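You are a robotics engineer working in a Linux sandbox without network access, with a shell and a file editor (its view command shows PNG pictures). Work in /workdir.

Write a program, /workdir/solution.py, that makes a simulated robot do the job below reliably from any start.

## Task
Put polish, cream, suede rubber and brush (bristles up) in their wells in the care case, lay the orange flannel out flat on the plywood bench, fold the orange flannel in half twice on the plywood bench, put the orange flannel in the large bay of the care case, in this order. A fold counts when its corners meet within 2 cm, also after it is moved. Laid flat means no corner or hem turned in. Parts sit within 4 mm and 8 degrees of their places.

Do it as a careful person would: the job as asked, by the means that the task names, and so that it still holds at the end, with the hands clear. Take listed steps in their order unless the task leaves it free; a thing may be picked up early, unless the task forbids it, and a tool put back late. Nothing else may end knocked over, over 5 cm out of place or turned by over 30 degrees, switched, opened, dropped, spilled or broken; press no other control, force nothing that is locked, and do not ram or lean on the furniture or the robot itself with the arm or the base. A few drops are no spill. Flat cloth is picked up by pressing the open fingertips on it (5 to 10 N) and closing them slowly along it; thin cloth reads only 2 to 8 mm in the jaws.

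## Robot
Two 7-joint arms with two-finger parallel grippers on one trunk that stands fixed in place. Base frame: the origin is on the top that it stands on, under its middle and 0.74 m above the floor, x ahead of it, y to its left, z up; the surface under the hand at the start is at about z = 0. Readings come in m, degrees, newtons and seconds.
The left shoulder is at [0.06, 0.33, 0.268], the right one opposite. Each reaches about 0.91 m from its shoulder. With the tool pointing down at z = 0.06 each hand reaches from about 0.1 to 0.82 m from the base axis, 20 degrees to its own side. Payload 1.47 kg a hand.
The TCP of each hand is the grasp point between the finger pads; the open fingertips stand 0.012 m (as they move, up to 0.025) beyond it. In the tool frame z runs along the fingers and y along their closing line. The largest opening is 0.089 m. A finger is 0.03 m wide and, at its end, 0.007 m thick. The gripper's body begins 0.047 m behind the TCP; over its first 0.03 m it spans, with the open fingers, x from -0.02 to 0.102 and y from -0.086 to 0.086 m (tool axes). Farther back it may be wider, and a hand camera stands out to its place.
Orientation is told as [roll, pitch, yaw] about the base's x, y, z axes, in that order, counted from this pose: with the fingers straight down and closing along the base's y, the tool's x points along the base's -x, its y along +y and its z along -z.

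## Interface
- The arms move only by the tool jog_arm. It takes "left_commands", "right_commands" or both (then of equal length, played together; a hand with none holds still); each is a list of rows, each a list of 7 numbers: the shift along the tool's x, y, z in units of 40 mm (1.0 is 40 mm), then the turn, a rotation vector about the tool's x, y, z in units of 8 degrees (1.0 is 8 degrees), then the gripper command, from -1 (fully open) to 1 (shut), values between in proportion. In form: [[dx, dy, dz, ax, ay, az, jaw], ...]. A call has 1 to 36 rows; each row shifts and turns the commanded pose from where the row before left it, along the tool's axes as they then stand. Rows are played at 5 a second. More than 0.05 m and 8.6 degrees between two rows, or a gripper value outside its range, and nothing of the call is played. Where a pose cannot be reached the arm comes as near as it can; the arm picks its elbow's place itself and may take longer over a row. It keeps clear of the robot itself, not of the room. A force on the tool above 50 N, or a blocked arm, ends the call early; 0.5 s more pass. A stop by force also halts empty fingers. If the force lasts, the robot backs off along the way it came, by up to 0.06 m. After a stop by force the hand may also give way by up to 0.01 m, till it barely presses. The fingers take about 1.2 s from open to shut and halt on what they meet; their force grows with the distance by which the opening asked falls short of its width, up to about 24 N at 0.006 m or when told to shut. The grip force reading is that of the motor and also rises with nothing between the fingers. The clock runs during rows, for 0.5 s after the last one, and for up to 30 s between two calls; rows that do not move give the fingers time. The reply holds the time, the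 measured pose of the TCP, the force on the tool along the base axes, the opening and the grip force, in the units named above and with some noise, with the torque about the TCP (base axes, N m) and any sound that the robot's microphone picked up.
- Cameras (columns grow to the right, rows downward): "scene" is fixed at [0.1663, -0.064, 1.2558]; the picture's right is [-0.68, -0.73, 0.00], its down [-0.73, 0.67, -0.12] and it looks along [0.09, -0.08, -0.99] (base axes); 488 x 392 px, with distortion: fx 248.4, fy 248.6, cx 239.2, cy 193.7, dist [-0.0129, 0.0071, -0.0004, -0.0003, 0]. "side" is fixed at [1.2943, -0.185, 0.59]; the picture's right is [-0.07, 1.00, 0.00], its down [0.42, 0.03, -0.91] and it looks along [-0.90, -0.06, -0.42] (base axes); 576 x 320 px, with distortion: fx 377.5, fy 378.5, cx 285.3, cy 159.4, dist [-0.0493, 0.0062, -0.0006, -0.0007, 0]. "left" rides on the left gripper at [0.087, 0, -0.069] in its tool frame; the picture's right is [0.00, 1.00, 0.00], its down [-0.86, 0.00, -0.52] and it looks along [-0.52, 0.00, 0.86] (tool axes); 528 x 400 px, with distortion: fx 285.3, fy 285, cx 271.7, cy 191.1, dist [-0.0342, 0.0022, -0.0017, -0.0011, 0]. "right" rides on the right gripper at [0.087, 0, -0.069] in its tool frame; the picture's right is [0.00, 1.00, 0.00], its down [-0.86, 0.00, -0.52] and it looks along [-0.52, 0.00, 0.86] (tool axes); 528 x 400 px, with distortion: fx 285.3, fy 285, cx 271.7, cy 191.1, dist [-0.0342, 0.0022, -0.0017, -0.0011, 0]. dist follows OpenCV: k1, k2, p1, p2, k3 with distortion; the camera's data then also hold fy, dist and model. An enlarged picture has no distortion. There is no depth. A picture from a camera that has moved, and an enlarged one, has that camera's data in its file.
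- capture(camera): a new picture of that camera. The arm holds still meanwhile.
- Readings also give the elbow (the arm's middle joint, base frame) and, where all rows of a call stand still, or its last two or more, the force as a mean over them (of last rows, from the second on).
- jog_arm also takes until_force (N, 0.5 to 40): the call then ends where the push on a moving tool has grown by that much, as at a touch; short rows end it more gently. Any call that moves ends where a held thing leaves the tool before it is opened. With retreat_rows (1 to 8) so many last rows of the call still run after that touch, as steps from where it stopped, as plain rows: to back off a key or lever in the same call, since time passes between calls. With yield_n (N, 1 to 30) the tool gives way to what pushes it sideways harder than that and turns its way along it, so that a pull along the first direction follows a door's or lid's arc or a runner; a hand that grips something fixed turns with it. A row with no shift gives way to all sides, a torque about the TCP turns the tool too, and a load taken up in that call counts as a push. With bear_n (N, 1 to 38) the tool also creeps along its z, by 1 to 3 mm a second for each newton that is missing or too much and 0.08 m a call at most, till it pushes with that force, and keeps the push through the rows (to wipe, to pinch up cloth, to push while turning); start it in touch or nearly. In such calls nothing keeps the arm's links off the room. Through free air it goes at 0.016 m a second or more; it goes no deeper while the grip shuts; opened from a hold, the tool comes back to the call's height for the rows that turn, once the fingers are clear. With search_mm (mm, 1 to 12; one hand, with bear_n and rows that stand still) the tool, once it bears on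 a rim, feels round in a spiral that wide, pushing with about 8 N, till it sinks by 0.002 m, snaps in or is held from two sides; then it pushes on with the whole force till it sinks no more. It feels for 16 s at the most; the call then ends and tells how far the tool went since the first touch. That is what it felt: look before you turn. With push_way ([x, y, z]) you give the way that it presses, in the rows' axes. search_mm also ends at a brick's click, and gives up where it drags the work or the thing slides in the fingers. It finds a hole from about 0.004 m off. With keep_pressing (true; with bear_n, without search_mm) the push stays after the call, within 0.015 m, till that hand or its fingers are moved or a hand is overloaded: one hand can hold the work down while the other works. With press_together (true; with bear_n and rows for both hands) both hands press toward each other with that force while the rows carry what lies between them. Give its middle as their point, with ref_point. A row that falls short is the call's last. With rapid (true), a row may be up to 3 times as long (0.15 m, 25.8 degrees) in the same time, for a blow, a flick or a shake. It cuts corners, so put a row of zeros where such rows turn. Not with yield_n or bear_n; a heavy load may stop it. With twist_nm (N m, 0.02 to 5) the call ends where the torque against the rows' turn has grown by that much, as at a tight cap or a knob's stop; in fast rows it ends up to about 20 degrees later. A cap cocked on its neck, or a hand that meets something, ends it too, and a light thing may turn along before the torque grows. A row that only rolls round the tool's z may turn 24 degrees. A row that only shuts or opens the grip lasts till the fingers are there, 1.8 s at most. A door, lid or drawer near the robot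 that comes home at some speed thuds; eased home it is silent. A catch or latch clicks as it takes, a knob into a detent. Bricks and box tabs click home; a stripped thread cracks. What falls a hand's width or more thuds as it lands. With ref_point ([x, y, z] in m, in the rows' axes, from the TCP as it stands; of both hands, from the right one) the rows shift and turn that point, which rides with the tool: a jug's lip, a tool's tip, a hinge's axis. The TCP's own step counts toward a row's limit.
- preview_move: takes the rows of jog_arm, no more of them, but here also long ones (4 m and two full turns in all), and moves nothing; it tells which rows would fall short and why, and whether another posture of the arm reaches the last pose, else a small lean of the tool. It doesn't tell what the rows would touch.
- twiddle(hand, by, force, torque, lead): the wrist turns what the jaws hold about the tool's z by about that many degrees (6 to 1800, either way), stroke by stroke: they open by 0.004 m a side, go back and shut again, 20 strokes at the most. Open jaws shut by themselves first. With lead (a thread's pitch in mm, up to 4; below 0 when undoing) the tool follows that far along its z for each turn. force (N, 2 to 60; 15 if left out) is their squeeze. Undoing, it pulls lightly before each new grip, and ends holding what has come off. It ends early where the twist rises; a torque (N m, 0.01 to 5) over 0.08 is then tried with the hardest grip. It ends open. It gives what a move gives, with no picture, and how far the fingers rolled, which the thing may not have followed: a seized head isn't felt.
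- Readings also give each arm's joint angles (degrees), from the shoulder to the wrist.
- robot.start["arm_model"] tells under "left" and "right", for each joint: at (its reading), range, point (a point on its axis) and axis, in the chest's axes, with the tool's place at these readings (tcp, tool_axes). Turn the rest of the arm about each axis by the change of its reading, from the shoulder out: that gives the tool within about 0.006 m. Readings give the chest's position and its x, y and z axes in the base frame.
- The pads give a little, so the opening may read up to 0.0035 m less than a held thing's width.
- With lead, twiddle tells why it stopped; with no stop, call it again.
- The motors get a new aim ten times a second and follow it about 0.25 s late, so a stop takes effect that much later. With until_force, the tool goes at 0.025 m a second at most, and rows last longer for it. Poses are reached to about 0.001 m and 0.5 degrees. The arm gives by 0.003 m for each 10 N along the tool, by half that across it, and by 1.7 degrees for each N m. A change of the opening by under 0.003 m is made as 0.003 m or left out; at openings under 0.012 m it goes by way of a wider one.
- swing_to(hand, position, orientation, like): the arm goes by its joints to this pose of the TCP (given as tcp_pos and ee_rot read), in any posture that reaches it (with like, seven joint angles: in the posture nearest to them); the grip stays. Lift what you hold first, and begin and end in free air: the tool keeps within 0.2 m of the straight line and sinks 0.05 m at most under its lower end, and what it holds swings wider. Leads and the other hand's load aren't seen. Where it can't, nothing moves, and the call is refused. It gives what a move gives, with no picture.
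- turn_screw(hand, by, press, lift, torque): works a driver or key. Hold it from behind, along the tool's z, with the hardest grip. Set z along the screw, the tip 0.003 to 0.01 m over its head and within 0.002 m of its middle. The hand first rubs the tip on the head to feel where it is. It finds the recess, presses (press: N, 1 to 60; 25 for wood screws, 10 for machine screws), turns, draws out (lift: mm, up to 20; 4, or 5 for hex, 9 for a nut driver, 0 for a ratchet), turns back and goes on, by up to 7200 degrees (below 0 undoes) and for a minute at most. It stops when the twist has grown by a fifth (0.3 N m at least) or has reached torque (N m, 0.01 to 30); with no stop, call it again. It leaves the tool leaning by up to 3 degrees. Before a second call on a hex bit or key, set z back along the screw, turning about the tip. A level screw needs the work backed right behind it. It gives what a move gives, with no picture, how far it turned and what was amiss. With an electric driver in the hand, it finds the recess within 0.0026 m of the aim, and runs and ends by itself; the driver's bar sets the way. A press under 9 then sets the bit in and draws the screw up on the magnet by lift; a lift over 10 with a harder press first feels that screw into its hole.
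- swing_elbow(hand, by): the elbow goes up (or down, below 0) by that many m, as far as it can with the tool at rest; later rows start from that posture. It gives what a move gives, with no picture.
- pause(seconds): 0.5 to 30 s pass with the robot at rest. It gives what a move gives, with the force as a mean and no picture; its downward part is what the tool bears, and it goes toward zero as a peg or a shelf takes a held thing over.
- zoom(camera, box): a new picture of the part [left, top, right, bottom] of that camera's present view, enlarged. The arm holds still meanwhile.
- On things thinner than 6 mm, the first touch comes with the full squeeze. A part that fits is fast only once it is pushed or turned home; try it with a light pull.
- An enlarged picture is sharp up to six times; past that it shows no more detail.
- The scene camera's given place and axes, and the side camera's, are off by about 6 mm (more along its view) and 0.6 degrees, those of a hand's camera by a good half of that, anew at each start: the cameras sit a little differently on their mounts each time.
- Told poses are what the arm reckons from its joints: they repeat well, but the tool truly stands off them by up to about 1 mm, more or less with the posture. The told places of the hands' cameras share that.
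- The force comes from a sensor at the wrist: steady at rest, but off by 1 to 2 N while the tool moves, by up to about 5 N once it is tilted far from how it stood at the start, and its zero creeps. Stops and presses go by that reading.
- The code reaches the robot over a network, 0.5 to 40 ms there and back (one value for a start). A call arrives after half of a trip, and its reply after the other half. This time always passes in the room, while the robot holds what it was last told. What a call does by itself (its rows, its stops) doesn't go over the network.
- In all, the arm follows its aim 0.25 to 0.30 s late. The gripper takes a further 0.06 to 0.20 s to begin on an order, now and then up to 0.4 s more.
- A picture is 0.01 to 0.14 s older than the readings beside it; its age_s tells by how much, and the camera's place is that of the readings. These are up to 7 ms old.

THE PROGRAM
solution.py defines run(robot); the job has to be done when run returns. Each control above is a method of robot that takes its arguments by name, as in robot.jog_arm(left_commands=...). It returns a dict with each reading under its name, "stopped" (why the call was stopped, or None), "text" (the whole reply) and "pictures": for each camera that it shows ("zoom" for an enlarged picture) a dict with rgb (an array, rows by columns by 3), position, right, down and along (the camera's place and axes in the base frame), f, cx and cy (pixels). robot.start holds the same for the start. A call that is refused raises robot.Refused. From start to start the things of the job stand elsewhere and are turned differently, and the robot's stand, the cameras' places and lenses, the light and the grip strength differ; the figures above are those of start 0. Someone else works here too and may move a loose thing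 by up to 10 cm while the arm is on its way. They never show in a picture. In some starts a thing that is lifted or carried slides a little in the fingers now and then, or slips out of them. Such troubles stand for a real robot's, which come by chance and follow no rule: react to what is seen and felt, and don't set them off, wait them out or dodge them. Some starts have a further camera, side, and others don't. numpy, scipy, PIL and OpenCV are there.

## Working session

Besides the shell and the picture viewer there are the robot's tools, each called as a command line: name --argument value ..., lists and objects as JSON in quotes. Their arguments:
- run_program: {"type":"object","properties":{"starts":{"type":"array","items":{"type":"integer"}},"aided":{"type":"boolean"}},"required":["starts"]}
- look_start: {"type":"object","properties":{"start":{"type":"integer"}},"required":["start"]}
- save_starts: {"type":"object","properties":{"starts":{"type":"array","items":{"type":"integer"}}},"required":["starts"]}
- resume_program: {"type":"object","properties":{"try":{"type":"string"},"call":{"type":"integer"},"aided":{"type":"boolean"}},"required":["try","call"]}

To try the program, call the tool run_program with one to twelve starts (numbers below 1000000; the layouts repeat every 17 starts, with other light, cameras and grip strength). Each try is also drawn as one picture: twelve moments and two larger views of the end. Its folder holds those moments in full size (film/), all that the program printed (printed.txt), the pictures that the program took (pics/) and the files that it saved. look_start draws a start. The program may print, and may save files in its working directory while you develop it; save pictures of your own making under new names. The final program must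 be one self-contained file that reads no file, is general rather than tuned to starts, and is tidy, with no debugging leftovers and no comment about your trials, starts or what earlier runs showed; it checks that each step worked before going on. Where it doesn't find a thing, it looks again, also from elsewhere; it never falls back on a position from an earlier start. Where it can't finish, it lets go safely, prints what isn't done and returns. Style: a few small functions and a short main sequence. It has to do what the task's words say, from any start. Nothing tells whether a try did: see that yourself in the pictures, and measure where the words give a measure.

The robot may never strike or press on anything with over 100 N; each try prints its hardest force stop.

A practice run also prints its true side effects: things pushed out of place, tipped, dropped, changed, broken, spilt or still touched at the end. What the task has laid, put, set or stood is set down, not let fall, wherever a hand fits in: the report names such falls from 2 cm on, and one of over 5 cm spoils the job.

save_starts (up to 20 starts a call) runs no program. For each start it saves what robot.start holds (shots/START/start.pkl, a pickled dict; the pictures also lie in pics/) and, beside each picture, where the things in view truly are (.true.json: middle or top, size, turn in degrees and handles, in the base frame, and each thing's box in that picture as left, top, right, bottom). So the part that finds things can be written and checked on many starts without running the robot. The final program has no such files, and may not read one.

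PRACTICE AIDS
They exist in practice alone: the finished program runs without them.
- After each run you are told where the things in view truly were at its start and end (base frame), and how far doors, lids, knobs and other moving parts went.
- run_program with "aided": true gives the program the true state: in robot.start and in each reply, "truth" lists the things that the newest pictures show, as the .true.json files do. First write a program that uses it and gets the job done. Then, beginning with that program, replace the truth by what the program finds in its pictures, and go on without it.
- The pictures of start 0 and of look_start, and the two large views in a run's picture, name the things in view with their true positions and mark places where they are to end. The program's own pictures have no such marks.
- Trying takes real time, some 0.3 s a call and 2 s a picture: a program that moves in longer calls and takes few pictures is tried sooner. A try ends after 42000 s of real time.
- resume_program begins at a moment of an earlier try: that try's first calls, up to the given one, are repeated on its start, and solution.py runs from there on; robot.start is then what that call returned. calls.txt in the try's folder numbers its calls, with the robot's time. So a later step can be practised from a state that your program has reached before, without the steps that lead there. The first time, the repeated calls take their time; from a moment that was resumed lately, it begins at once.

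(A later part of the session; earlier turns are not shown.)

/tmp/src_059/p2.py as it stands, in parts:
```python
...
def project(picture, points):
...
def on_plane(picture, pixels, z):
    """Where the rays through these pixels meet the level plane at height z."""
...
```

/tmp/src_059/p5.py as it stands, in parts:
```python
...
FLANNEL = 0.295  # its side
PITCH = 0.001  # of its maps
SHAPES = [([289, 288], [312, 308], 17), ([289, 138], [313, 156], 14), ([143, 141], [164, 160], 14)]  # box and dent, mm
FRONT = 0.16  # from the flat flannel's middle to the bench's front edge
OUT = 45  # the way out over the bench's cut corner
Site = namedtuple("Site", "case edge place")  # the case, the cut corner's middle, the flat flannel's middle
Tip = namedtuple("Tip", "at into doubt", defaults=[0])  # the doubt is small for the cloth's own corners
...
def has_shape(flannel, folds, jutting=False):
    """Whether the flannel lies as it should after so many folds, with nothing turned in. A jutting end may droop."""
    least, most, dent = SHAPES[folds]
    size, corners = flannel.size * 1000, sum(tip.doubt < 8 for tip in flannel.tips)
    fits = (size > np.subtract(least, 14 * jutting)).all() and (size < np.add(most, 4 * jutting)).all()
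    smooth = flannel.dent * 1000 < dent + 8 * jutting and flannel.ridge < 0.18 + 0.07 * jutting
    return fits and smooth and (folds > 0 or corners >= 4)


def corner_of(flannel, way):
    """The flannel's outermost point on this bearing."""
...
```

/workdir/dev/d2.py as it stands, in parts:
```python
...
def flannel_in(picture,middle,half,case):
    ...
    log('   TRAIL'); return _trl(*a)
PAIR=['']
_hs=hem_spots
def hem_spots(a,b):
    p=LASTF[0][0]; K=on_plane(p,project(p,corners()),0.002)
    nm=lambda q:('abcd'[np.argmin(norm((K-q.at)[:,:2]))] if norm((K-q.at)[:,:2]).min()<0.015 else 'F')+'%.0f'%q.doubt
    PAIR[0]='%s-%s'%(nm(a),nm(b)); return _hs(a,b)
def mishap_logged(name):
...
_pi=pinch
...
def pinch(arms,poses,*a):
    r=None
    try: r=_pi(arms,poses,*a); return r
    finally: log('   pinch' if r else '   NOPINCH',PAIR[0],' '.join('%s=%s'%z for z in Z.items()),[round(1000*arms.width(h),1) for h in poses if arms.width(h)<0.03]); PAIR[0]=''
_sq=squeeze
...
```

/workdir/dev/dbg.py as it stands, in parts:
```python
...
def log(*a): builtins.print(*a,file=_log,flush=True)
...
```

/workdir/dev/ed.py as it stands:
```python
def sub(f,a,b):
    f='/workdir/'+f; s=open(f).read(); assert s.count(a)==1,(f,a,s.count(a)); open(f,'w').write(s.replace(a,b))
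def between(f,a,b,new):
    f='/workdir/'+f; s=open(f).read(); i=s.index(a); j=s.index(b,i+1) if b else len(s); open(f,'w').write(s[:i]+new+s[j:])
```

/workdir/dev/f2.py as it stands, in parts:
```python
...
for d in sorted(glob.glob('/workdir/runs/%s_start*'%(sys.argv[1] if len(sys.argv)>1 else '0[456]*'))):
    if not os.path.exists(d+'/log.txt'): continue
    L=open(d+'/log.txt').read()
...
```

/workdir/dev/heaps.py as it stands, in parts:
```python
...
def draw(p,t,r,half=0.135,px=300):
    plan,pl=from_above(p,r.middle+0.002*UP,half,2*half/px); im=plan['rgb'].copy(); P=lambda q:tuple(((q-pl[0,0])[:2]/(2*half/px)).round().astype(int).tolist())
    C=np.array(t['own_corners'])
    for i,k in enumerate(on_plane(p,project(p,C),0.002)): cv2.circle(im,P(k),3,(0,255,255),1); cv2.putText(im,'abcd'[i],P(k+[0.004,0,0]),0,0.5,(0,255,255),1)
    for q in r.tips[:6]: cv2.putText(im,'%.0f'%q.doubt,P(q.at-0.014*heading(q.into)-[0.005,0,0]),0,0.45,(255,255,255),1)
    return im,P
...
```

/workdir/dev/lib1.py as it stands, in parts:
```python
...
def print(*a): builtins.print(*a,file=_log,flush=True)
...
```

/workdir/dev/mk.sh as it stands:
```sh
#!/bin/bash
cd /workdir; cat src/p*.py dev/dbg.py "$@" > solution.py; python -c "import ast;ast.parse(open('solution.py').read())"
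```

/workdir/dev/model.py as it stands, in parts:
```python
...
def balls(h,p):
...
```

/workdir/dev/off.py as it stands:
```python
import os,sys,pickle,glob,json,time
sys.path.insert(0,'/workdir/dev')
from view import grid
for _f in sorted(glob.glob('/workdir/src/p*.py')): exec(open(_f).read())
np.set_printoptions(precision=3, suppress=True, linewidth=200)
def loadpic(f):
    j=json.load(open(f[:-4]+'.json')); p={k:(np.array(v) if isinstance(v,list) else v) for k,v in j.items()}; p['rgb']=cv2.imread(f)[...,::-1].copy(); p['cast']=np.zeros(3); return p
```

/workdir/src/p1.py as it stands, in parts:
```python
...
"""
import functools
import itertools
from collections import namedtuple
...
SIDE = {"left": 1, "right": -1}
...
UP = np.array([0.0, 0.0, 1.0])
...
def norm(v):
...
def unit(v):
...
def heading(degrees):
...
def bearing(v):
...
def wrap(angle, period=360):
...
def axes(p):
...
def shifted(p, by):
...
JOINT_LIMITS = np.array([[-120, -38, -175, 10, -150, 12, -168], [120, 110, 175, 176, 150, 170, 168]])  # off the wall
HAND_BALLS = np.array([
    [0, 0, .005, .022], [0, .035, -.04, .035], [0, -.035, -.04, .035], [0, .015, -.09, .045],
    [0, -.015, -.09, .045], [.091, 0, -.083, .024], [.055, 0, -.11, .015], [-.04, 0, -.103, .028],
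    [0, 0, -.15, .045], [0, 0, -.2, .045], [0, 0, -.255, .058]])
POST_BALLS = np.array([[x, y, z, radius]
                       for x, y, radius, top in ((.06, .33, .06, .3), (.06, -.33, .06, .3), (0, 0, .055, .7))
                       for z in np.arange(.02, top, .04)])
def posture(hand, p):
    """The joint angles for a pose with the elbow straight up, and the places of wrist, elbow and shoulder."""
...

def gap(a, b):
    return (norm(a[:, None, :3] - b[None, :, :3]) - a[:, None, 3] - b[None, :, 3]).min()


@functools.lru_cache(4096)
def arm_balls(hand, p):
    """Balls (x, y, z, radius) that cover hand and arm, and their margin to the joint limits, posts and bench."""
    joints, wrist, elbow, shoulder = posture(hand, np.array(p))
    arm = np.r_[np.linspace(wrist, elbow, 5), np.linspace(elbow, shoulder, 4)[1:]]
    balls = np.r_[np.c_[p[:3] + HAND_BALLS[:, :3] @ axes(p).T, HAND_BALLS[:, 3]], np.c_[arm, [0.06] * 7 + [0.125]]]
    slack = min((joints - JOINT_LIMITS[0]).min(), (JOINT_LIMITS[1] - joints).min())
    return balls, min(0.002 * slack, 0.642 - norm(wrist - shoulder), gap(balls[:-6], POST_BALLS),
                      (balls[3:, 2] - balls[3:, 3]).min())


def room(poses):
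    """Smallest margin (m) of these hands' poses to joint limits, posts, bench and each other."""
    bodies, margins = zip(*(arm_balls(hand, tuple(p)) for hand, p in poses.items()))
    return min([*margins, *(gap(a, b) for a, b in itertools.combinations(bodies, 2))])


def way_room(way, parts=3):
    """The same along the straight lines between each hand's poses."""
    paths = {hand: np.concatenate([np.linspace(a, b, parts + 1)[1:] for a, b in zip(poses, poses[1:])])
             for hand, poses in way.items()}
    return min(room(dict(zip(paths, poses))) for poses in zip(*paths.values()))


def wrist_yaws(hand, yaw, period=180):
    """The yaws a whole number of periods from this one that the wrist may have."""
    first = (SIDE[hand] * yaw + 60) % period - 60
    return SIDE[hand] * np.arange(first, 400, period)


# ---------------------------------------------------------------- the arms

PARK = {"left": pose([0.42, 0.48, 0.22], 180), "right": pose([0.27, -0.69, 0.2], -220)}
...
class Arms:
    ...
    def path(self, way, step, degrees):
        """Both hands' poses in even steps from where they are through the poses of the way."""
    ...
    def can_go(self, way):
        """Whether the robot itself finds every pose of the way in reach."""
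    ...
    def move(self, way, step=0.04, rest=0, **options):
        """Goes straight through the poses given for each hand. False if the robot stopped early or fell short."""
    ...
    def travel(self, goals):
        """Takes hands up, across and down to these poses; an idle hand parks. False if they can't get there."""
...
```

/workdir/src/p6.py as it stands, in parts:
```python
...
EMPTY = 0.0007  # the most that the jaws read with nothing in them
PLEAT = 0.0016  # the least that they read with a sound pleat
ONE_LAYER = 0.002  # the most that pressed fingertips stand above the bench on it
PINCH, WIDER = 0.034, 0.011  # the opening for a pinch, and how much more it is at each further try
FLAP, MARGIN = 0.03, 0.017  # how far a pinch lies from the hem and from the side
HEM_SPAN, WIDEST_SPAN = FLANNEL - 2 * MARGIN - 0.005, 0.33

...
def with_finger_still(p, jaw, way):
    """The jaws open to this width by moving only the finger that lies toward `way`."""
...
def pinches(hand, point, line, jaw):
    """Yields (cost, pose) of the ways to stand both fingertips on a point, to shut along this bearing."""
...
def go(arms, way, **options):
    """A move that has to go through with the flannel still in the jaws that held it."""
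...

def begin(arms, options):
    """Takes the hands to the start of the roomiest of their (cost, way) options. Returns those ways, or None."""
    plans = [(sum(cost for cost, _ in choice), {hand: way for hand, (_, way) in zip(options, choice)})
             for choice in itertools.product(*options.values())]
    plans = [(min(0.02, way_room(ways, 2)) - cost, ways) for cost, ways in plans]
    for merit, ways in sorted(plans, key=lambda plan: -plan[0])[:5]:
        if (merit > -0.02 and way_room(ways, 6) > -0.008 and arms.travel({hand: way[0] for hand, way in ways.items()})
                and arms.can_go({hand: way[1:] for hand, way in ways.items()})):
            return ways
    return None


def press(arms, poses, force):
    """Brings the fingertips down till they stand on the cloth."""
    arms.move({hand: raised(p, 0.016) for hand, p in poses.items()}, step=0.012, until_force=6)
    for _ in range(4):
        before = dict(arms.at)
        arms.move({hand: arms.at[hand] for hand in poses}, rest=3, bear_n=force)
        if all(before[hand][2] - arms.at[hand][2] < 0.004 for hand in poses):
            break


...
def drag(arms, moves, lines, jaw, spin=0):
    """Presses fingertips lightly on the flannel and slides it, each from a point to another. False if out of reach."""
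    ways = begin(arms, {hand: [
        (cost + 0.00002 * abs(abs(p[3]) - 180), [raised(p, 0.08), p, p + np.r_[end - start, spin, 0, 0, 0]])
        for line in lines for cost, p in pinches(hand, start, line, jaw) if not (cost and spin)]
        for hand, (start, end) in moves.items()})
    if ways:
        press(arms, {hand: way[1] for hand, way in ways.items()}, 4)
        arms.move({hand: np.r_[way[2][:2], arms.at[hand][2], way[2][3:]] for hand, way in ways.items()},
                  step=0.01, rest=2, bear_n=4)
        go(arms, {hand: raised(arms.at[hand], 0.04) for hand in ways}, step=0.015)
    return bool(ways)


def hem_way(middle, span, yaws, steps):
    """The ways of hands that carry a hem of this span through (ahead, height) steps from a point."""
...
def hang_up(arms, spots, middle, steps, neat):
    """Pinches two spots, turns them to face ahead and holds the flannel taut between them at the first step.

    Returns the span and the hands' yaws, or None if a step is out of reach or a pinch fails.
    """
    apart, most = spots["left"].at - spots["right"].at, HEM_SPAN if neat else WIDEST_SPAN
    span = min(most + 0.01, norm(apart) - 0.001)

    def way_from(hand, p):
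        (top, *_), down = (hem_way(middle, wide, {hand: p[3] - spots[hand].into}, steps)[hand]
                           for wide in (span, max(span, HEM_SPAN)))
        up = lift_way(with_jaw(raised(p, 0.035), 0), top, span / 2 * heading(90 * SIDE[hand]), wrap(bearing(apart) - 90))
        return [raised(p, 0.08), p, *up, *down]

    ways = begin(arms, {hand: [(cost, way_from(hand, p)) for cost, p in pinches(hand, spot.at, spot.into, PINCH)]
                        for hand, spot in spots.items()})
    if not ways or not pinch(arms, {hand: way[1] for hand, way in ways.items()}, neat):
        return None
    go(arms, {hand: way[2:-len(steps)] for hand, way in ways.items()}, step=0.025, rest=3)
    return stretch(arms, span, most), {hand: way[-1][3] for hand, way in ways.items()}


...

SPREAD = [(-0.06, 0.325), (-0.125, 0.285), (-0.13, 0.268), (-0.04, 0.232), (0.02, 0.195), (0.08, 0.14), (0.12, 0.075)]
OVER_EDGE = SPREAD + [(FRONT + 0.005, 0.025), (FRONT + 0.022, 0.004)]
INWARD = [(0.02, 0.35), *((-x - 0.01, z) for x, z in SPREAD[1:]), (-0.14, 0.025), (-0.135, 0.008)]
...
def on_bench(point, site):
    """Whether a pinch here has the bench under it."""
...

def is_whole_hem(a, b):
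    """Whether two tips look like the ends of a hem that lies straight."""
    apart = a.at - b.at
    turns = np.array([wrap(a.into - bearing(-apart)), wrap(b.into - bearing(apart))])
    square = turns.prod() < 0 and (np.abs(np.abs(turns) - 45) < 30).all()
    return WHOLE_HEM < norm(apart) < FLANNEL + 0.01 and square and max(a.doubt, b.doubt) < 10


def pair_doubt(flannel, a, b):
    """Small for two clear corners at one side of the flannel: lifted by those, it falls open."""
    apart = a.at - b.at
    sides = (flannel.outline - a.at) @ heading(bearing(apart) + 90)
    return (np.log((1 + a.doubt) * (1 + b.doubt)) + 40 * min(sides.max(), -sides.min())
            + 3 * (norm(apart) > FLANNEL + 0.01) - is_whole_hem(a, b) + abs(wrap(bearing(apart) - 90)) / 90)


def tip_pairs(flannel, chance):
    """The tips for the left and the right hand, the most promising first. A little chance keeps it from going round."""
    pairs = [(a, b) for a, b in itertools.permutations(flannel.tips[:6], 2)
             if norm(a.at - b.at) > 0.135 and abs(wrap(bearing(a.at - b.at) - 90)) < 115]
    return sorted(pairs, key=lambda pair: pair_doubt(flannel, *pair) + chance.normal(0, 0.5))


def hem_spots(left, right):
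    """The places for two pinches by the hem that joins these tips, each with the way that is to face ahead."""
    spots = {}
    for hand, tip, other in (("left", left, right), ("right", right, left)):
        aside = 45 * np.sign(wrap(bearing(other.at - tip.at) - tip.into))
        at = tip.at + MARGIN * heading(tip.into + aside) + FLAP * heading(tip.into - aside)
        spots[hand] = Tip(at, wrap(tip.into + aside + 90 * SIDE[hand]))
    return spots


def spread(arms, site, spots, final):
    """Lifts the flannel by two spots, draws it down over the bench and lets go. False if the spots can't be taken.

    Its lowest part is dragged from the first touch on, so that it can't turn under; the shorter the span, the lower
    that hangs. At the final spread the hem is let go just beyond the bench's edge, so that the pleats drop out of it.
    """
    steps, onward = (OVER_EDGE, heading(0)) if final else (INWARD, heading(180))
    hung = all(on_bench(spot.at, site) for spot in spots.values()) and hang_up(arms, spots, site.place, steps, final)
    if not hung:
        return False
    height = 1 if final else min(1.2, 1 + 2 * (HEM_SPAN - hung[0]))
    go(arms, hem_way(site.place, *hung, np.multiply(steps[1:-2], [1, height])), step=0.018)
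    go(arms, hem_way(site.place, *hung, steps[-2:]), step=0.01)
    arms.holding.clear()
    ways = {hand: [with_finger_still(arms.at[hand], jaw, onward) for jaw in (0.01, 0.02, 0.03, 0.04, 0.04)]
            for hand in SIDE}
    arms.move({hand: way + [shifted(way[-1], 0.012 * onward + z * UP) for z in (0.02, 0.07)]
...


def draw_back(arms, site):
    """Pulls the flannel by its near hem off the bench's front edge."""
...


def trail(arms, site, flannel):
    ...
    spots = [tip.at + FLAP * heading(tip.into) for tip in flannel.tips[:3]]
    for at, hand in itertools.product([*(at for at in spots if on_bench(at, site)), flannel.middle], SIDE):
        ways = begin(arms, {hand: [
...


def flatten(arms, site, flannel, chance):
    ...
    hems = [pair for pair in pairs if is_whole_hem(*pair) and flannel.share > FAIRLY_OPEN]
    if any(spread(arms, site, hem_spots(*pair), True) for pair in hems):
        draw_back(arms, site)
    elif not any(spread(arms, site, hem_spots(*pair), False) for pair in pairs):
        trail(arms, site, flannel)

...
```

View /tmp/m.png

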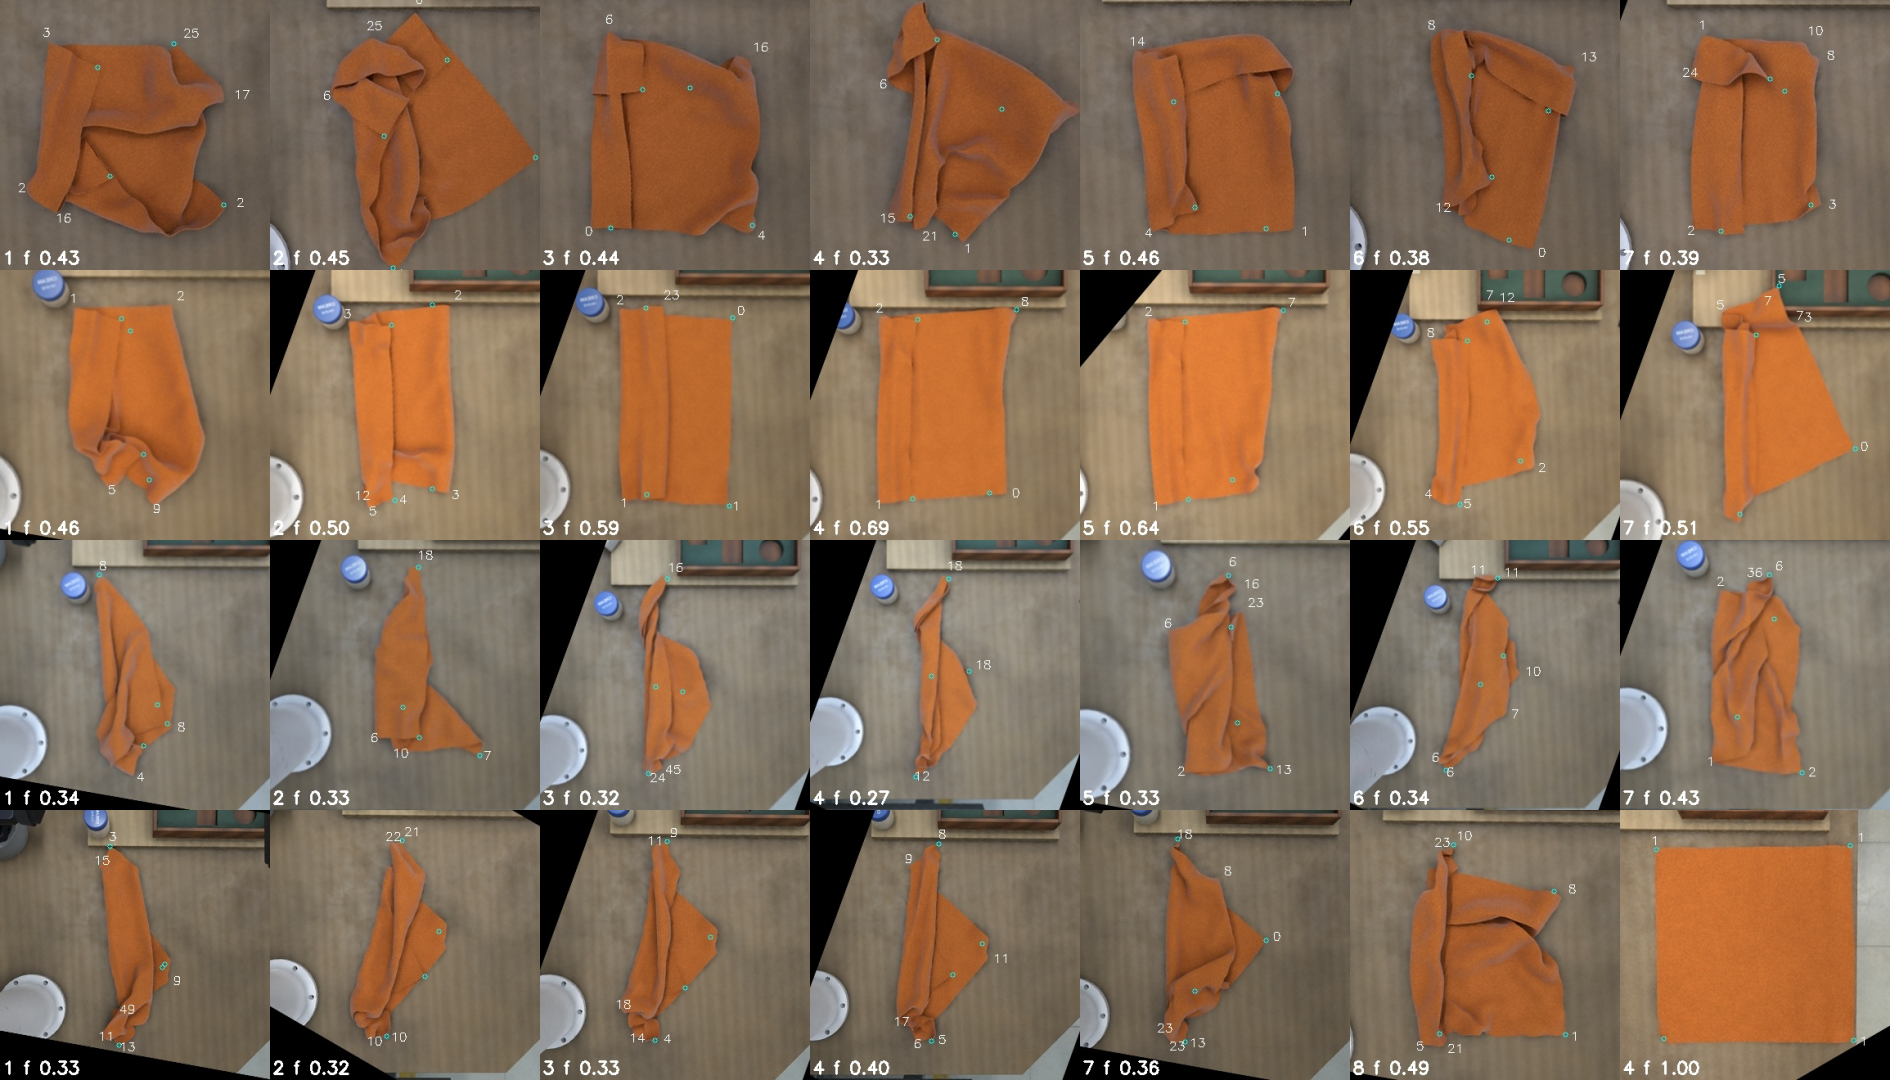

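```bash
cd /workdir; cat > /tmp/t.py <<'EOF'
exec(open('/workdir/dev/off.py').read())
def why(poses):
    out={}
    B={}
    for hand,p in poses.items():
        j,w,e,s=posture(hand,p); balls,_=arm_balls(hand,tuple(p)); B[hand]=balls
        sl=np.minimum(j-JOINT_LIMITS[0],JOINT_LIMITS[1]-j)
        out[hand[0]+'j%d'%sl.argmin()]=0.002*sl.min(); out[hand[0]+'reach']=0.642-norm(w-s); out[hand[0]+'post']=gap(balls[:-6],POST_BALLS); out[hand[0]+'bench']=(balls[3:,2]-balls[3:,3]).min()
    a,b=B.values(); d=norm(a[:,None,:3]-b[None,:,:3])-a[:,None,3]-b[None,:,3]; i=np.unravel_index(d.argmin(),d.shape); out['gap%d,%d'%i]=d.min()
    return min(out,key=out.get)
steps=[(0.02,0.35),(FRONT+0.06,0.35),(FRONT+0.06,0.1),(FRONT,0.06),(-0.09,0.04),(-0.135,0.008),(-0.16,0.008),(-0.18,0.008)]
for place in ([0.387,0.21,0],[0.437,0.21,0],[0.387,0.16,0]):
  for span in (0.15,0.2,0.256,0.33):
    for yl,yr in ((90,-90),):
        for yl,yr in ((270,-270),):
            w=hem_way(np.array(place),span,{'left':yl,'right':yr},steps); P=[{h:w[h][i] for h in w} for i in range(len(steps))]
            print(place,span,yl,' '.join('%d:%s'%(1000*room(p),why(p)) for p in P), [round(norm(P[1][h][4:6])) for h in w],[round(norm(P[-2][h][4:6])) for h in w])
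EOF
python /tmp/t.py; python - <<'EOF'
import cv2
im=cv2.imread('/workdir/start0/pics/000_side.png'); cv2.imwrite('/tmp/m.png',cv2.resize(im,None,fx=2,fy=2,interpolation=cv2.INTER_CUBIC))
EOF
```

```text
[0.387, 0.21, 0] 0.15 270 38:gap7,7 45:rj5 37:rj5 24:gap7,7 13:gap7,7 5:lj3 4:lj3 4:lj3 [9, 40] [15, 0]
[0.387, 0.21, 0] 0.2 270 42:lj1 48:rj5 44:rj5 58:lj5 15:lj3 5:lj3 5:lj3 4:lj3 [9, 38] [16, 0]
[0.387, 0.21, 0] 0.256 270 42:lj1 57:rj5 51:rj5 58:lj5 15:lj3 5:lj3 5:lj3 4:lj3 [9, 35] [17, 0]
[0.387, 0.21, 0] 0.33 270 42:lj1 69:rj5 60:rj5 59:lj5 15:lj3 5:lj3 4:lj3 4:lj3 [9, 31] [15, 0]
[0.437, 0.21, 0] 0.15 270 45:gap7,7 52:rj5 20:rj5 33:gap7,7 13:gap7,7 7:lj3 6:lj3 5:lj3 [19, 40] [6, 0]
[0.437, 0.21, 0] 0.2 270 45:lj1 49:rj5 26:rj5 56:rj5 21:lj3 6:lj3 6:lj3 5:lj3 [18, 40] [7, 0]
[0.437, 0.21, 0] 0.256 270 45:lj1 46:rj5 33:rj5 63:rj5 21:lj3 6:lj3 6:lj3 5:lj3 [18, 40] [7, 0]
[0.437, 0.21, 0] 0.33 270 46:lj1 46:rj5 42:rj5 67:lj5 22:lj3 7:lj3 6:lj3 5:lj3 [19, 39] [6, 0]
[0.387, 0.16, 0] 0.15 270 23:gap7,7 56:rj5 32:gap7,7 16:gap7,7 12:gap7,7 5:lj3 4:lj3 3:lj3 [10, 35] [12, 0]
[0.387, 0.16, 0] 0.2 270 42:lj1 64:rj5 57:rj5 59:lj5 15:lj3 5:lj3 4:lj3 3:lj3 [10, 33] [14, 0]
[0.387, 0.16, 0] 0.256 270 42:lj1 73:rj5 63:rj5 59:lj5 15:lj3 5:lj3 4:lj3 4:lj3 [9, 30] [16, 0]
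[0.387, 0.16, 0] 0.33 270 42:lj1 84:rj5 72:rj5 58:lj5 15:lj3 5:lj3 5:lj3 4:lj3 [9, 26] [17, 0]
```

View /tmp/m.png

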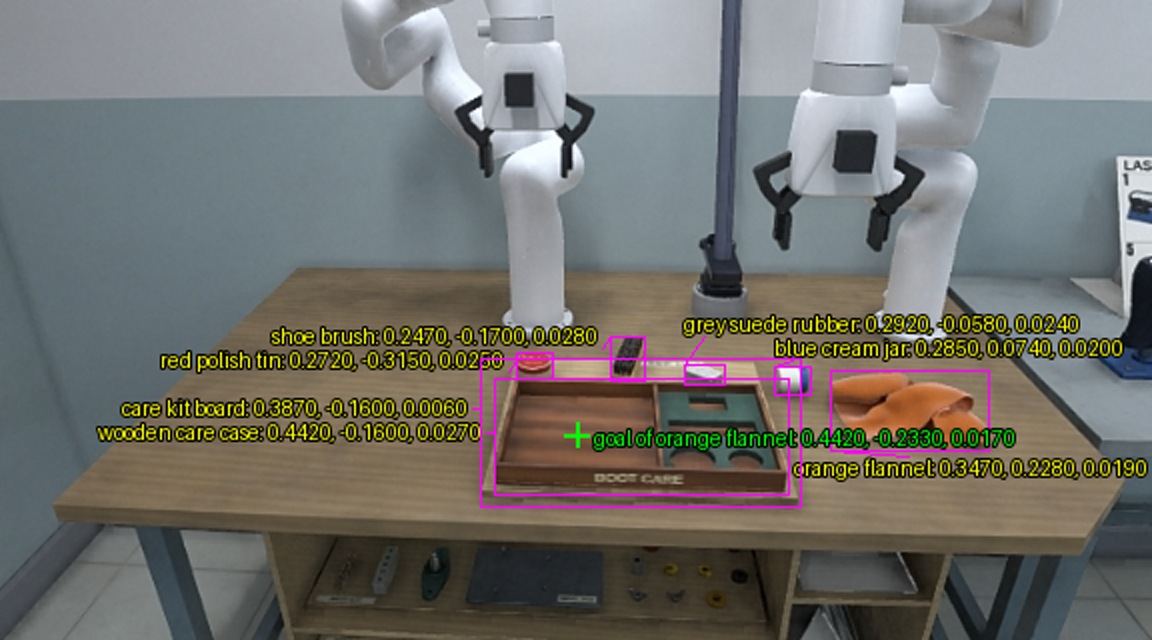

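```bash
cd /workdir; cat > /tmp/e.py <<'EOF'
import sys; sys.path.insert(0,'/workdir/dev')
from ed import *
between('src/p1.py','def gap(','def wrist_yaws(','''def gap(a, b):
    a, b = a[..., :, None, :], b[..., None, :, :]
    return (norm(a[..., :3] - b[..., :3]) - a[..., 3] - b[..., 3]).min()


def body(hand, p):
    """Balls (x, y, z, radius) that cover hand and arm, and their margin to the joint limits, posts and bench."""
    joints, wrist, elbow, shoulder = posture(hand, p)
    arm = np.r_[np.linspace(wrist, elbow, 5), np.linspace(elbow, shoulder, 4)[1:]]
    balls = np.r_[np.c_[p[:3] + HAND_BALLS[:, :3] @ axes(p).T, HAND_BALLS[:, 3]], np.c_[arm, [0.06] * 7 + [0.125]]]
    slack = min((joints - JOINT_LIMITS[0]).min(), (JOINT_LIMITS[1] - joints).min())
    return balls, min(0.002 * slack, 0.642 - norm(wrist - shoulder), gap(balls[:-6], POST_BALLS),
                      (balls[3:, 2] - balls[3:, 3]).min())


def swept(hand, poses, parts):
    """The same along the straight lines between these poses."""
    balls, margins = zip(*(body(hand, p) for a, b in zip(poses, poses[1:]) for p in np.linspace(a, b, parts + 1)[1:]))
    return np.array(balls), min(margins)


def room_of(bodies):
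    """The smallest margin (m) of one or two arms, also to each other."""
    balls, margins = zip(*bodies)
    return min([*margins, *itertools.starmap(gap, itertools.combinations(balls, 2))])


def room(poses):
    return room_of(itertools.starmap(body, poses.items()))


def way_room(way, parts=3):
    return room_of(swept(hand, poses, parts) for hand, poses in way.items())


''')
sub('src/p1.py','import functools\n','')
between('src/p6.py','def begin(','def press(','''def begin(arms, options):
    """Takes the hands to the start of the roomiest of their (cost, way) options. Returns those ways, or None."""
    choices = [[(cost, way, arm) for cost, way in options[hand] if (arm := swept(hand, way, 1))[1] > -0.008]
               for hand in options]
    plans = [(min(0.02, room_of(bodies)), sum(costs), dict(zip(options, ways)))
             for costs, ways, bodies in (zip(*choice) for choice in itertools.product(*choices))]
    for _, _, ways in sorted((plan for plan in plans if plan[0] > -0.005), key=lambda plan: plan[1] - plan[0])[:5]:
        if (way_room(ways, 6) > -0.008 and arms.travel({hand: way[0] for hand, way in ways.items()})
                and arms.can_go({hand: way[1:] for hand, way in ways.items()})):
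            return ways
    return None


''')
sub('src/p6.py','PLEAT = 0.0016','PLEAT = 0.0018')
sub('src/p6.py','HEM_SPAN, WIDEST_SPAN = FLANNEL - 2 * MARGIN - 0.005, 0.33','HEM_SPAN, WIDEST_SPAN = FLANNEL - 2 * MARGIN - 0.005, 0.29')
sub('src/p6.py','''    ways = begin(arms, {hand: [(cost, way_from(hand, p)) for cost, p in pinches(hand, spot.at, spot.into, PINCH)]
                        for hand, spot in spots.items()})
''','''    ways = begin(arms, {hand: [
        (cost + 0.0002 * abs(askew), way_from(hand, p)) for askew in ([0] if neat else [0, 45, -45, 90])
        for cost, p in pinches(hand, spot.at, spot.into + askew, PINCH)] for hand, spot in spots.items()})
''')
between('src/p6.py','SPREAD = [','def is_whole_hem(','''INWARD = [(0.06, 0.36), (FRONT + 0.06, 0.35), (FRONT + 0.06, 0.1), (FRONT, 0.06), (-0.1, 0.04), (-0.165, 0.008)]
OUTWARD = [(-0.06, 0.325), (-0.125, 0.285), (-0.13, 0.268), (-0.04, 0.232), (0.02, 0.195), (0.08, 0.14), (0.12, 0.075),
           (FRONT + 0.005, 0.025), (FRONT + 0.022, 0.004)]
TRAIL = [(-0.1, 0.33), (-0.13, 0.3), (0, 0.22), (0.1, 0.12), (0.16, 0.04)]
WHOLE_HEM = 0.28  # the least distance of two corners that have a straight hem between them
FAIRLY_OPEN = 0.62  # of the flannel's area


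def is_free(point, site):
    """Whether a pinch here has the bare bench under it."""
    x, y, _ = point - site.place
    return x < FRONT - 0.02 and -0.152 < y < 0.24 and (point - site.edge) @ heading(OUT) < -0.02


''')
between('src/p6.py','def pair_doubt(','def tip_pairs(','''def pair_doubt(flannel, a, b):
    """Small for two clear corners at one side of the flannel, best the far side, which was drawn out last."""
    apart = a.at - b.at
    sides = (flannel.outline - a.at) @ heading(bearing(apart) + 90)
    return (np.log((1 + a.doubt) * (1 + b.doubt)) + 40 * min(sides.max(), -sides.min()) - 10 * (a.at[0] + b.at[0])
            + 3 * (norm(apart) > FLANNEL + 0.01) - is_whole_hem(a, b) + abs(wrap(bearing(apart) - 90)) / 120)


''')
between('src/p6.py','def hem_spots(','def draw_back(','''def hem_spots(left, right, margin):
    """The places for two pinches by the hem that joins these tips, each with the way that is to face ahead."""
    spots = {}
    for hand, tip, other in (("left", left, right), ("right", right, left)):
        aside = 45 * np.sign(wrap(bearing(other.at - tip.at) - tip.into))
        at = tip.at + margin * heading(tip.into + aside) + FLAP * heading(tip.into - aside)
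        spots[hand] = Tip(at, wrap(tip.into + aside + 90 * SIDE[hand]))
    return spots


def spread(arms, site, tips, final):
    """Lifts the flannel by two tips, draws it over the bench and lets go. False if the tips can't be taken.

    It is drawn in over the bench's front edge, which smooths out whatever hangs down. The final spread goes
    outward and lets the hem go just beyond that edge, so that the pleats drop out of it.
    """
    spots = hem_spots(*tips, MARGIN if final else FLAP - 0.004)
    steps, middle = (OUTWARD, site.place) if final else (INWARD, site.place + [0, 0.025, 0])
    hung = all(is_free(spot.at, site) for spot in spots.values()) and hang_up(arms, spots, middle, steps, final)
    if not hung:
        return False
    if not arms.move(hem_way(middle, *hung, steps[1:-2]), step=0.018) and final:
        raise Mishap
    go(arms, hem_way(middle, *hung, steps[-2:]), step=0.012)
    arms.holding.clear()
    onward = unit([steps[-1][0], 0, 0])
    ways = {hand: [with_finger_still(arms.at[hand], jaw, onward) for jaw in (0.01, 0.02, 0.03, 0.04, 0.04)]
            for hand in SIDE}
    arms.move({hand: way + [shifted(way[-1], 0.012 * onward + z * UP) for z in (0.02, 0.07)]
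               for hand, way in ways.items()}, step=0.015)
    return True


''')
sub('src/p6.py','if on_bench(at, site)','if is_free(at, site)')
sub('src/p6.py','hem_spots(*pair), True)','pair, True)')
sub('src/p6.py','hem_spots(*pair), False)','pair, False)')
sub('src/p5.py','corners >= 4)','corners >= 3)')
sub('src/p5.py','([289, 288], [312, 308], 17)','([289, 288], [312, 308], 16)')
sub('dev/d2.py','def hem_spots(a,b):','def hem_spots(a,b,m):')
sub('dev/d2.py','return _hs(a,b)','return _hs(a,b,m)')
EOF
python /tmp/e.py; grep -n "arm_balls\|\bbody\b" src/*.py dev/dbg.py dev/d2.py
```

```text
src/p1.py:136:def body(hand, p):
src/p1.py:148:    balls, margins = zip(*(body(hand, p) for a, b in zip(poses, poses[1:]) for p in np.linspace(a, b, parts + 1)[1:]))
src/p1.py:159:    return room_of(itertools.starmap(body, poses.items()))
src/p4.py:19:    """The least distance of the fingers and the gripper's body from these solids and the bench."""
src/p4.py:23:    body = list(itertools.product((-0.02, 0.04, 0.1), (-0.02, 0.02), [-0.047])) + [(0, -.07, -.04), (0, .07, -.04)]
src/p4.py:24:    points = p[:3] + np.r_[fingers, body] @ axes(p).T
src/p6.py:373:    body, yaw = norm(hem.at - far.at) - depth, case[2]
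src/p6.py:374:    end = in_case(case, np.add(BAY, [0, (body - depth) / 2]), CASE_FLOOR)
src/p6.py:378:        (0.05, body + 0.07, 25), (0.01 - body, body + 0.05, 35), (-0.005 - body, body + 0.015, 35),
src/p6.py:379:        (0.025 - body, body - 0.015, 35), (-0.03, 0.04, 25), (0, 0.012, 20))]
```

```bash
cd /workdir; cat > /tmp/e.py <<'EOF'
import sys; sys.path.insert(0,'/workdir/dev')
from ed import *
sub('src/p1.py','def body(hand, p)','def arm_balls(hand, p)')
sub('src/p1.py','''    balls, margins = zip(*(body(hand, p) for a, b in zip(poses, poses[1:]) for p in np.linspace(a, b, parts + 1)[1:]))
''','''    path = [p for a, b in zip(poses, poses[1:]) for p in np.linspace(a, b, parts + 1)[1:]]
    balls, margins = zip(*(arm_balls(hand, p) for p in path))
''')
sub('src/p1.py','starmap(body,','starmap(arm_balls,')
sub('src/p6.py','steps[1:-2]), step=0.018) and final','steps[1:-1]), step=0.018) and final')
sub('src/p6.py','steps[-2:]), step=0.012)','steps[-2:]), step=0.01)')
sub('src/p6.py','INWARD = [(0.06, 0.36)','INWARD = [(0.03, 0.36)')
EOF
python /tmp/e.py
cat > dev/h2.py <<'EOF'
__name__='x'
exec(open('/workdir/dev/heaps.py').read())
def site_of(f):
    s=[l for l in open(os.path.dirname(f)+'/log.txt') if l.startswith('site')][0]; c=np.array([float(x) for x in s[s.index('[')+1:s.index(']')].split()])
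    cx=0.392 if c[0]<0.417 else 0.442; cy=-0.16 if c[1]-0.1>-0.185 else -0.21
    edge=np.array([cx+0.1005,cy+0.5675,0]); return Site(c,edge,np.array([cx+0.155-FRONT,max(edge[1]-0.212,c[1]+0.24),0]))
class Fake:
    holding=set()
    def travel(s,g): return True
    def can_go(s,w): s.w=w; return True
GOT=[]
def pinch(arms,poses,neat): GOT.append(poses); return False
for f in sorted(glob.glob('/workdir/runs/%s/top_*.pkl'%sys.argv[1])):
    p,t,m=pickle.load(open(f,'rb')); site=site_of(f); r=flannel_in(p,m,0.3,site.case); K=on_plane(p,project(p,np.array(t['own_corners'])),0.002)
    nm=lambda q:('abcd'[np.argmin(norm((K-q.at)[:,:2]))] if norm((K-q.at)[:,:2]).min()<0.015 else 'F')+'%.0f'%q.doubt
    out=[]; t0=time.time()
    for a,b in tip_pairs(r,np.random.default_rng(0))[:3]:
        GOT.clear(); A=Fake(); spread(A,site,(a,b),False); sp=hem_spots(a,b,0.026)
        out.append('%s-%s %d tw%d: %s'%(nm(a),nm(b),1000*norm(a.at-b.at),wrap(bearing(a.at-b.at)-90),GOT and ['%d/%d'%(wrap(q[3]-90-sp[h].into,180).round(),norm(q[4:6]).round()) for h,q in GOT[0].items()]))
    print(f[-20:-4],' | '.join(out).replace("'",''),'%.1fs'%(time.time()-t0))
EOF
python dev/h2.py '060_start[45]'
```

```text
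0_start4/top_00f F7-d1 164 tw30: [0/0, 0/12] | b7-d1 193 tw54: [45/0, 0/0] | c19-d1 219 tw86: [45/0, 0/12] 2.6s
0_start4/top_01f F6-c8 216 tw-1: [0/0, 45/0] | F6-F3 177 tw-36: [0/0, 45/0] | F12-c8 208 tw22: [0/0, 0/0] 3.1s
0_start4/top_02f F11-c5 243 tw-1: [45/24, 0/0] | F5-F5 151 tw9: [45/24, 45/12] | F5-c5 237 tw23: [0/24, 0/12] 1.9s
0_start4/top_03f F8-c6 210 tw-4: [0/24, 0/0] | F16-F3 210 tw1: [-45/24, 0/0] | F26-F3 217 tw-6: [45/24, 0/0] 2.0s
0_start4/top_04f F29-c9 268 tw9: [0/12, 0/0] | F3-c9 317 tw-4: [0/24, 0/0] 1.3s
0_start4/top_05f F12-F12 278 tw6: [0/24, 0/0] | F12-c6 282 tw11: [0/24, 0/0] 1.2s
0_start4/top_06f F6-c3 337 tw2: [45/24, 0/0] | F6-F11 316 tw-2: [45/24, 0/0] 1.1s
0_start4/top_07f F3-F21 292 tw11: [45/24, 0/0] | F3-c2 330 tw5: [45/24, 0/0] 1.1s
0_start4/top_08f  0.0s
0_start5/top_00f F4-c1 200 tw-72: [0/0, -45/0] | F4-F5 203 tw-26: [0/0, 45/0] | F4-d7 161 tw-18: [0/12, 0/0] 2.6s
0_start5/top_01f F9-c3 277 tw-23: [0/12, 0/0] | a13-F9 150 tw37: [45/24, 0/24] | F11-F9 160 tw49: [-45/24, 0/0] 1.8s
0_start5/top_02f F10-F22 328 tw6: [0/24, 0/0] | F10-c21 335 tw9: [0/24, 0/0] | a10-F22 322 tw1: [-45/24, 0/0] 1.8s
0_start5/top_03f F18-c9 295 tw15: [0/24, 0/0] | F18-F11 280 tw10: [0/24, 0/0] | a4-c9 338 tw2: [-45/24, 0/0] 1.7s
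0_start5/top_04f a5-F11 175 tw34: [0/24, 0/0] | F6-F11 197 tw40: [0/12, 0/0] | F11-c8 231 tw-23: [0/0, 0/0] 2.0s
0_start5/top_05f a4-c12 168 tw0: [0/0, 0/12] | b14-c12 185 tw8: [0/0, 0/0] | a4-F9 154 tw-67: [] 2.8s
0_start5/top_06f a5-c8 175 tw3: [0/0, 0/0] | b13-c8 195 tw13: [0/0, 0/0] | F5-c8 204 tw36: [0/0, 0/0] 2.8s
0_start5/top_07f a13-d0 215 tw38: [-45/24, 0/0] | d0-c18 218 tw-42: [0/0, 0/0] | F23-d0 232 tw42: [0/24, 0/12] 2.3s
0_start5/top_08f a1-b8 188 tw-2: [0/0, 0/0] | F21-a1 166 tw84: [0/24, -45/24] | a1-F5 196 tw-94: [0/24, 0/0] 2.5s
```

```bash
cd /workdir; cat > /tmp/e.py <<'EOF'
import sys; sys.path.insert(0,'/workdir/dev')
from ed import *
sub('src/p6.py','''    pairs = [(a, b) for a, b in itertools.permutations(flannel.tips[:6], 2)
''','''    pairs = [(a, b) for a, b in itertools.permutations([*flannel.tips[:6], Tip(corner_of(flannel, 0), 180, 15)], 2)
''')
sub('dev/d2.py',"    r=None\n    try: r=_pi(","    r=None; PAIR[0]+=''.join('/%d'%wrap(q[3]-90-SP[0][h].into,180).round() for h,q in poses.items()).replace('/0/0','') if PAIR[0] else ''\n    try: r=_pi(")
sub('dev/d2.py',"return _hs(a,b,m)","SP[0]=_hs(a,b,m); return SP[0]")
sub('dev/d2.py',"PAIR=['']","PAIR=['']; SP=[0]")
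EOF
python /tmp/e.py; dev/mk.sh dev/d2.py dev/only.py
```

```text
(no output)
```

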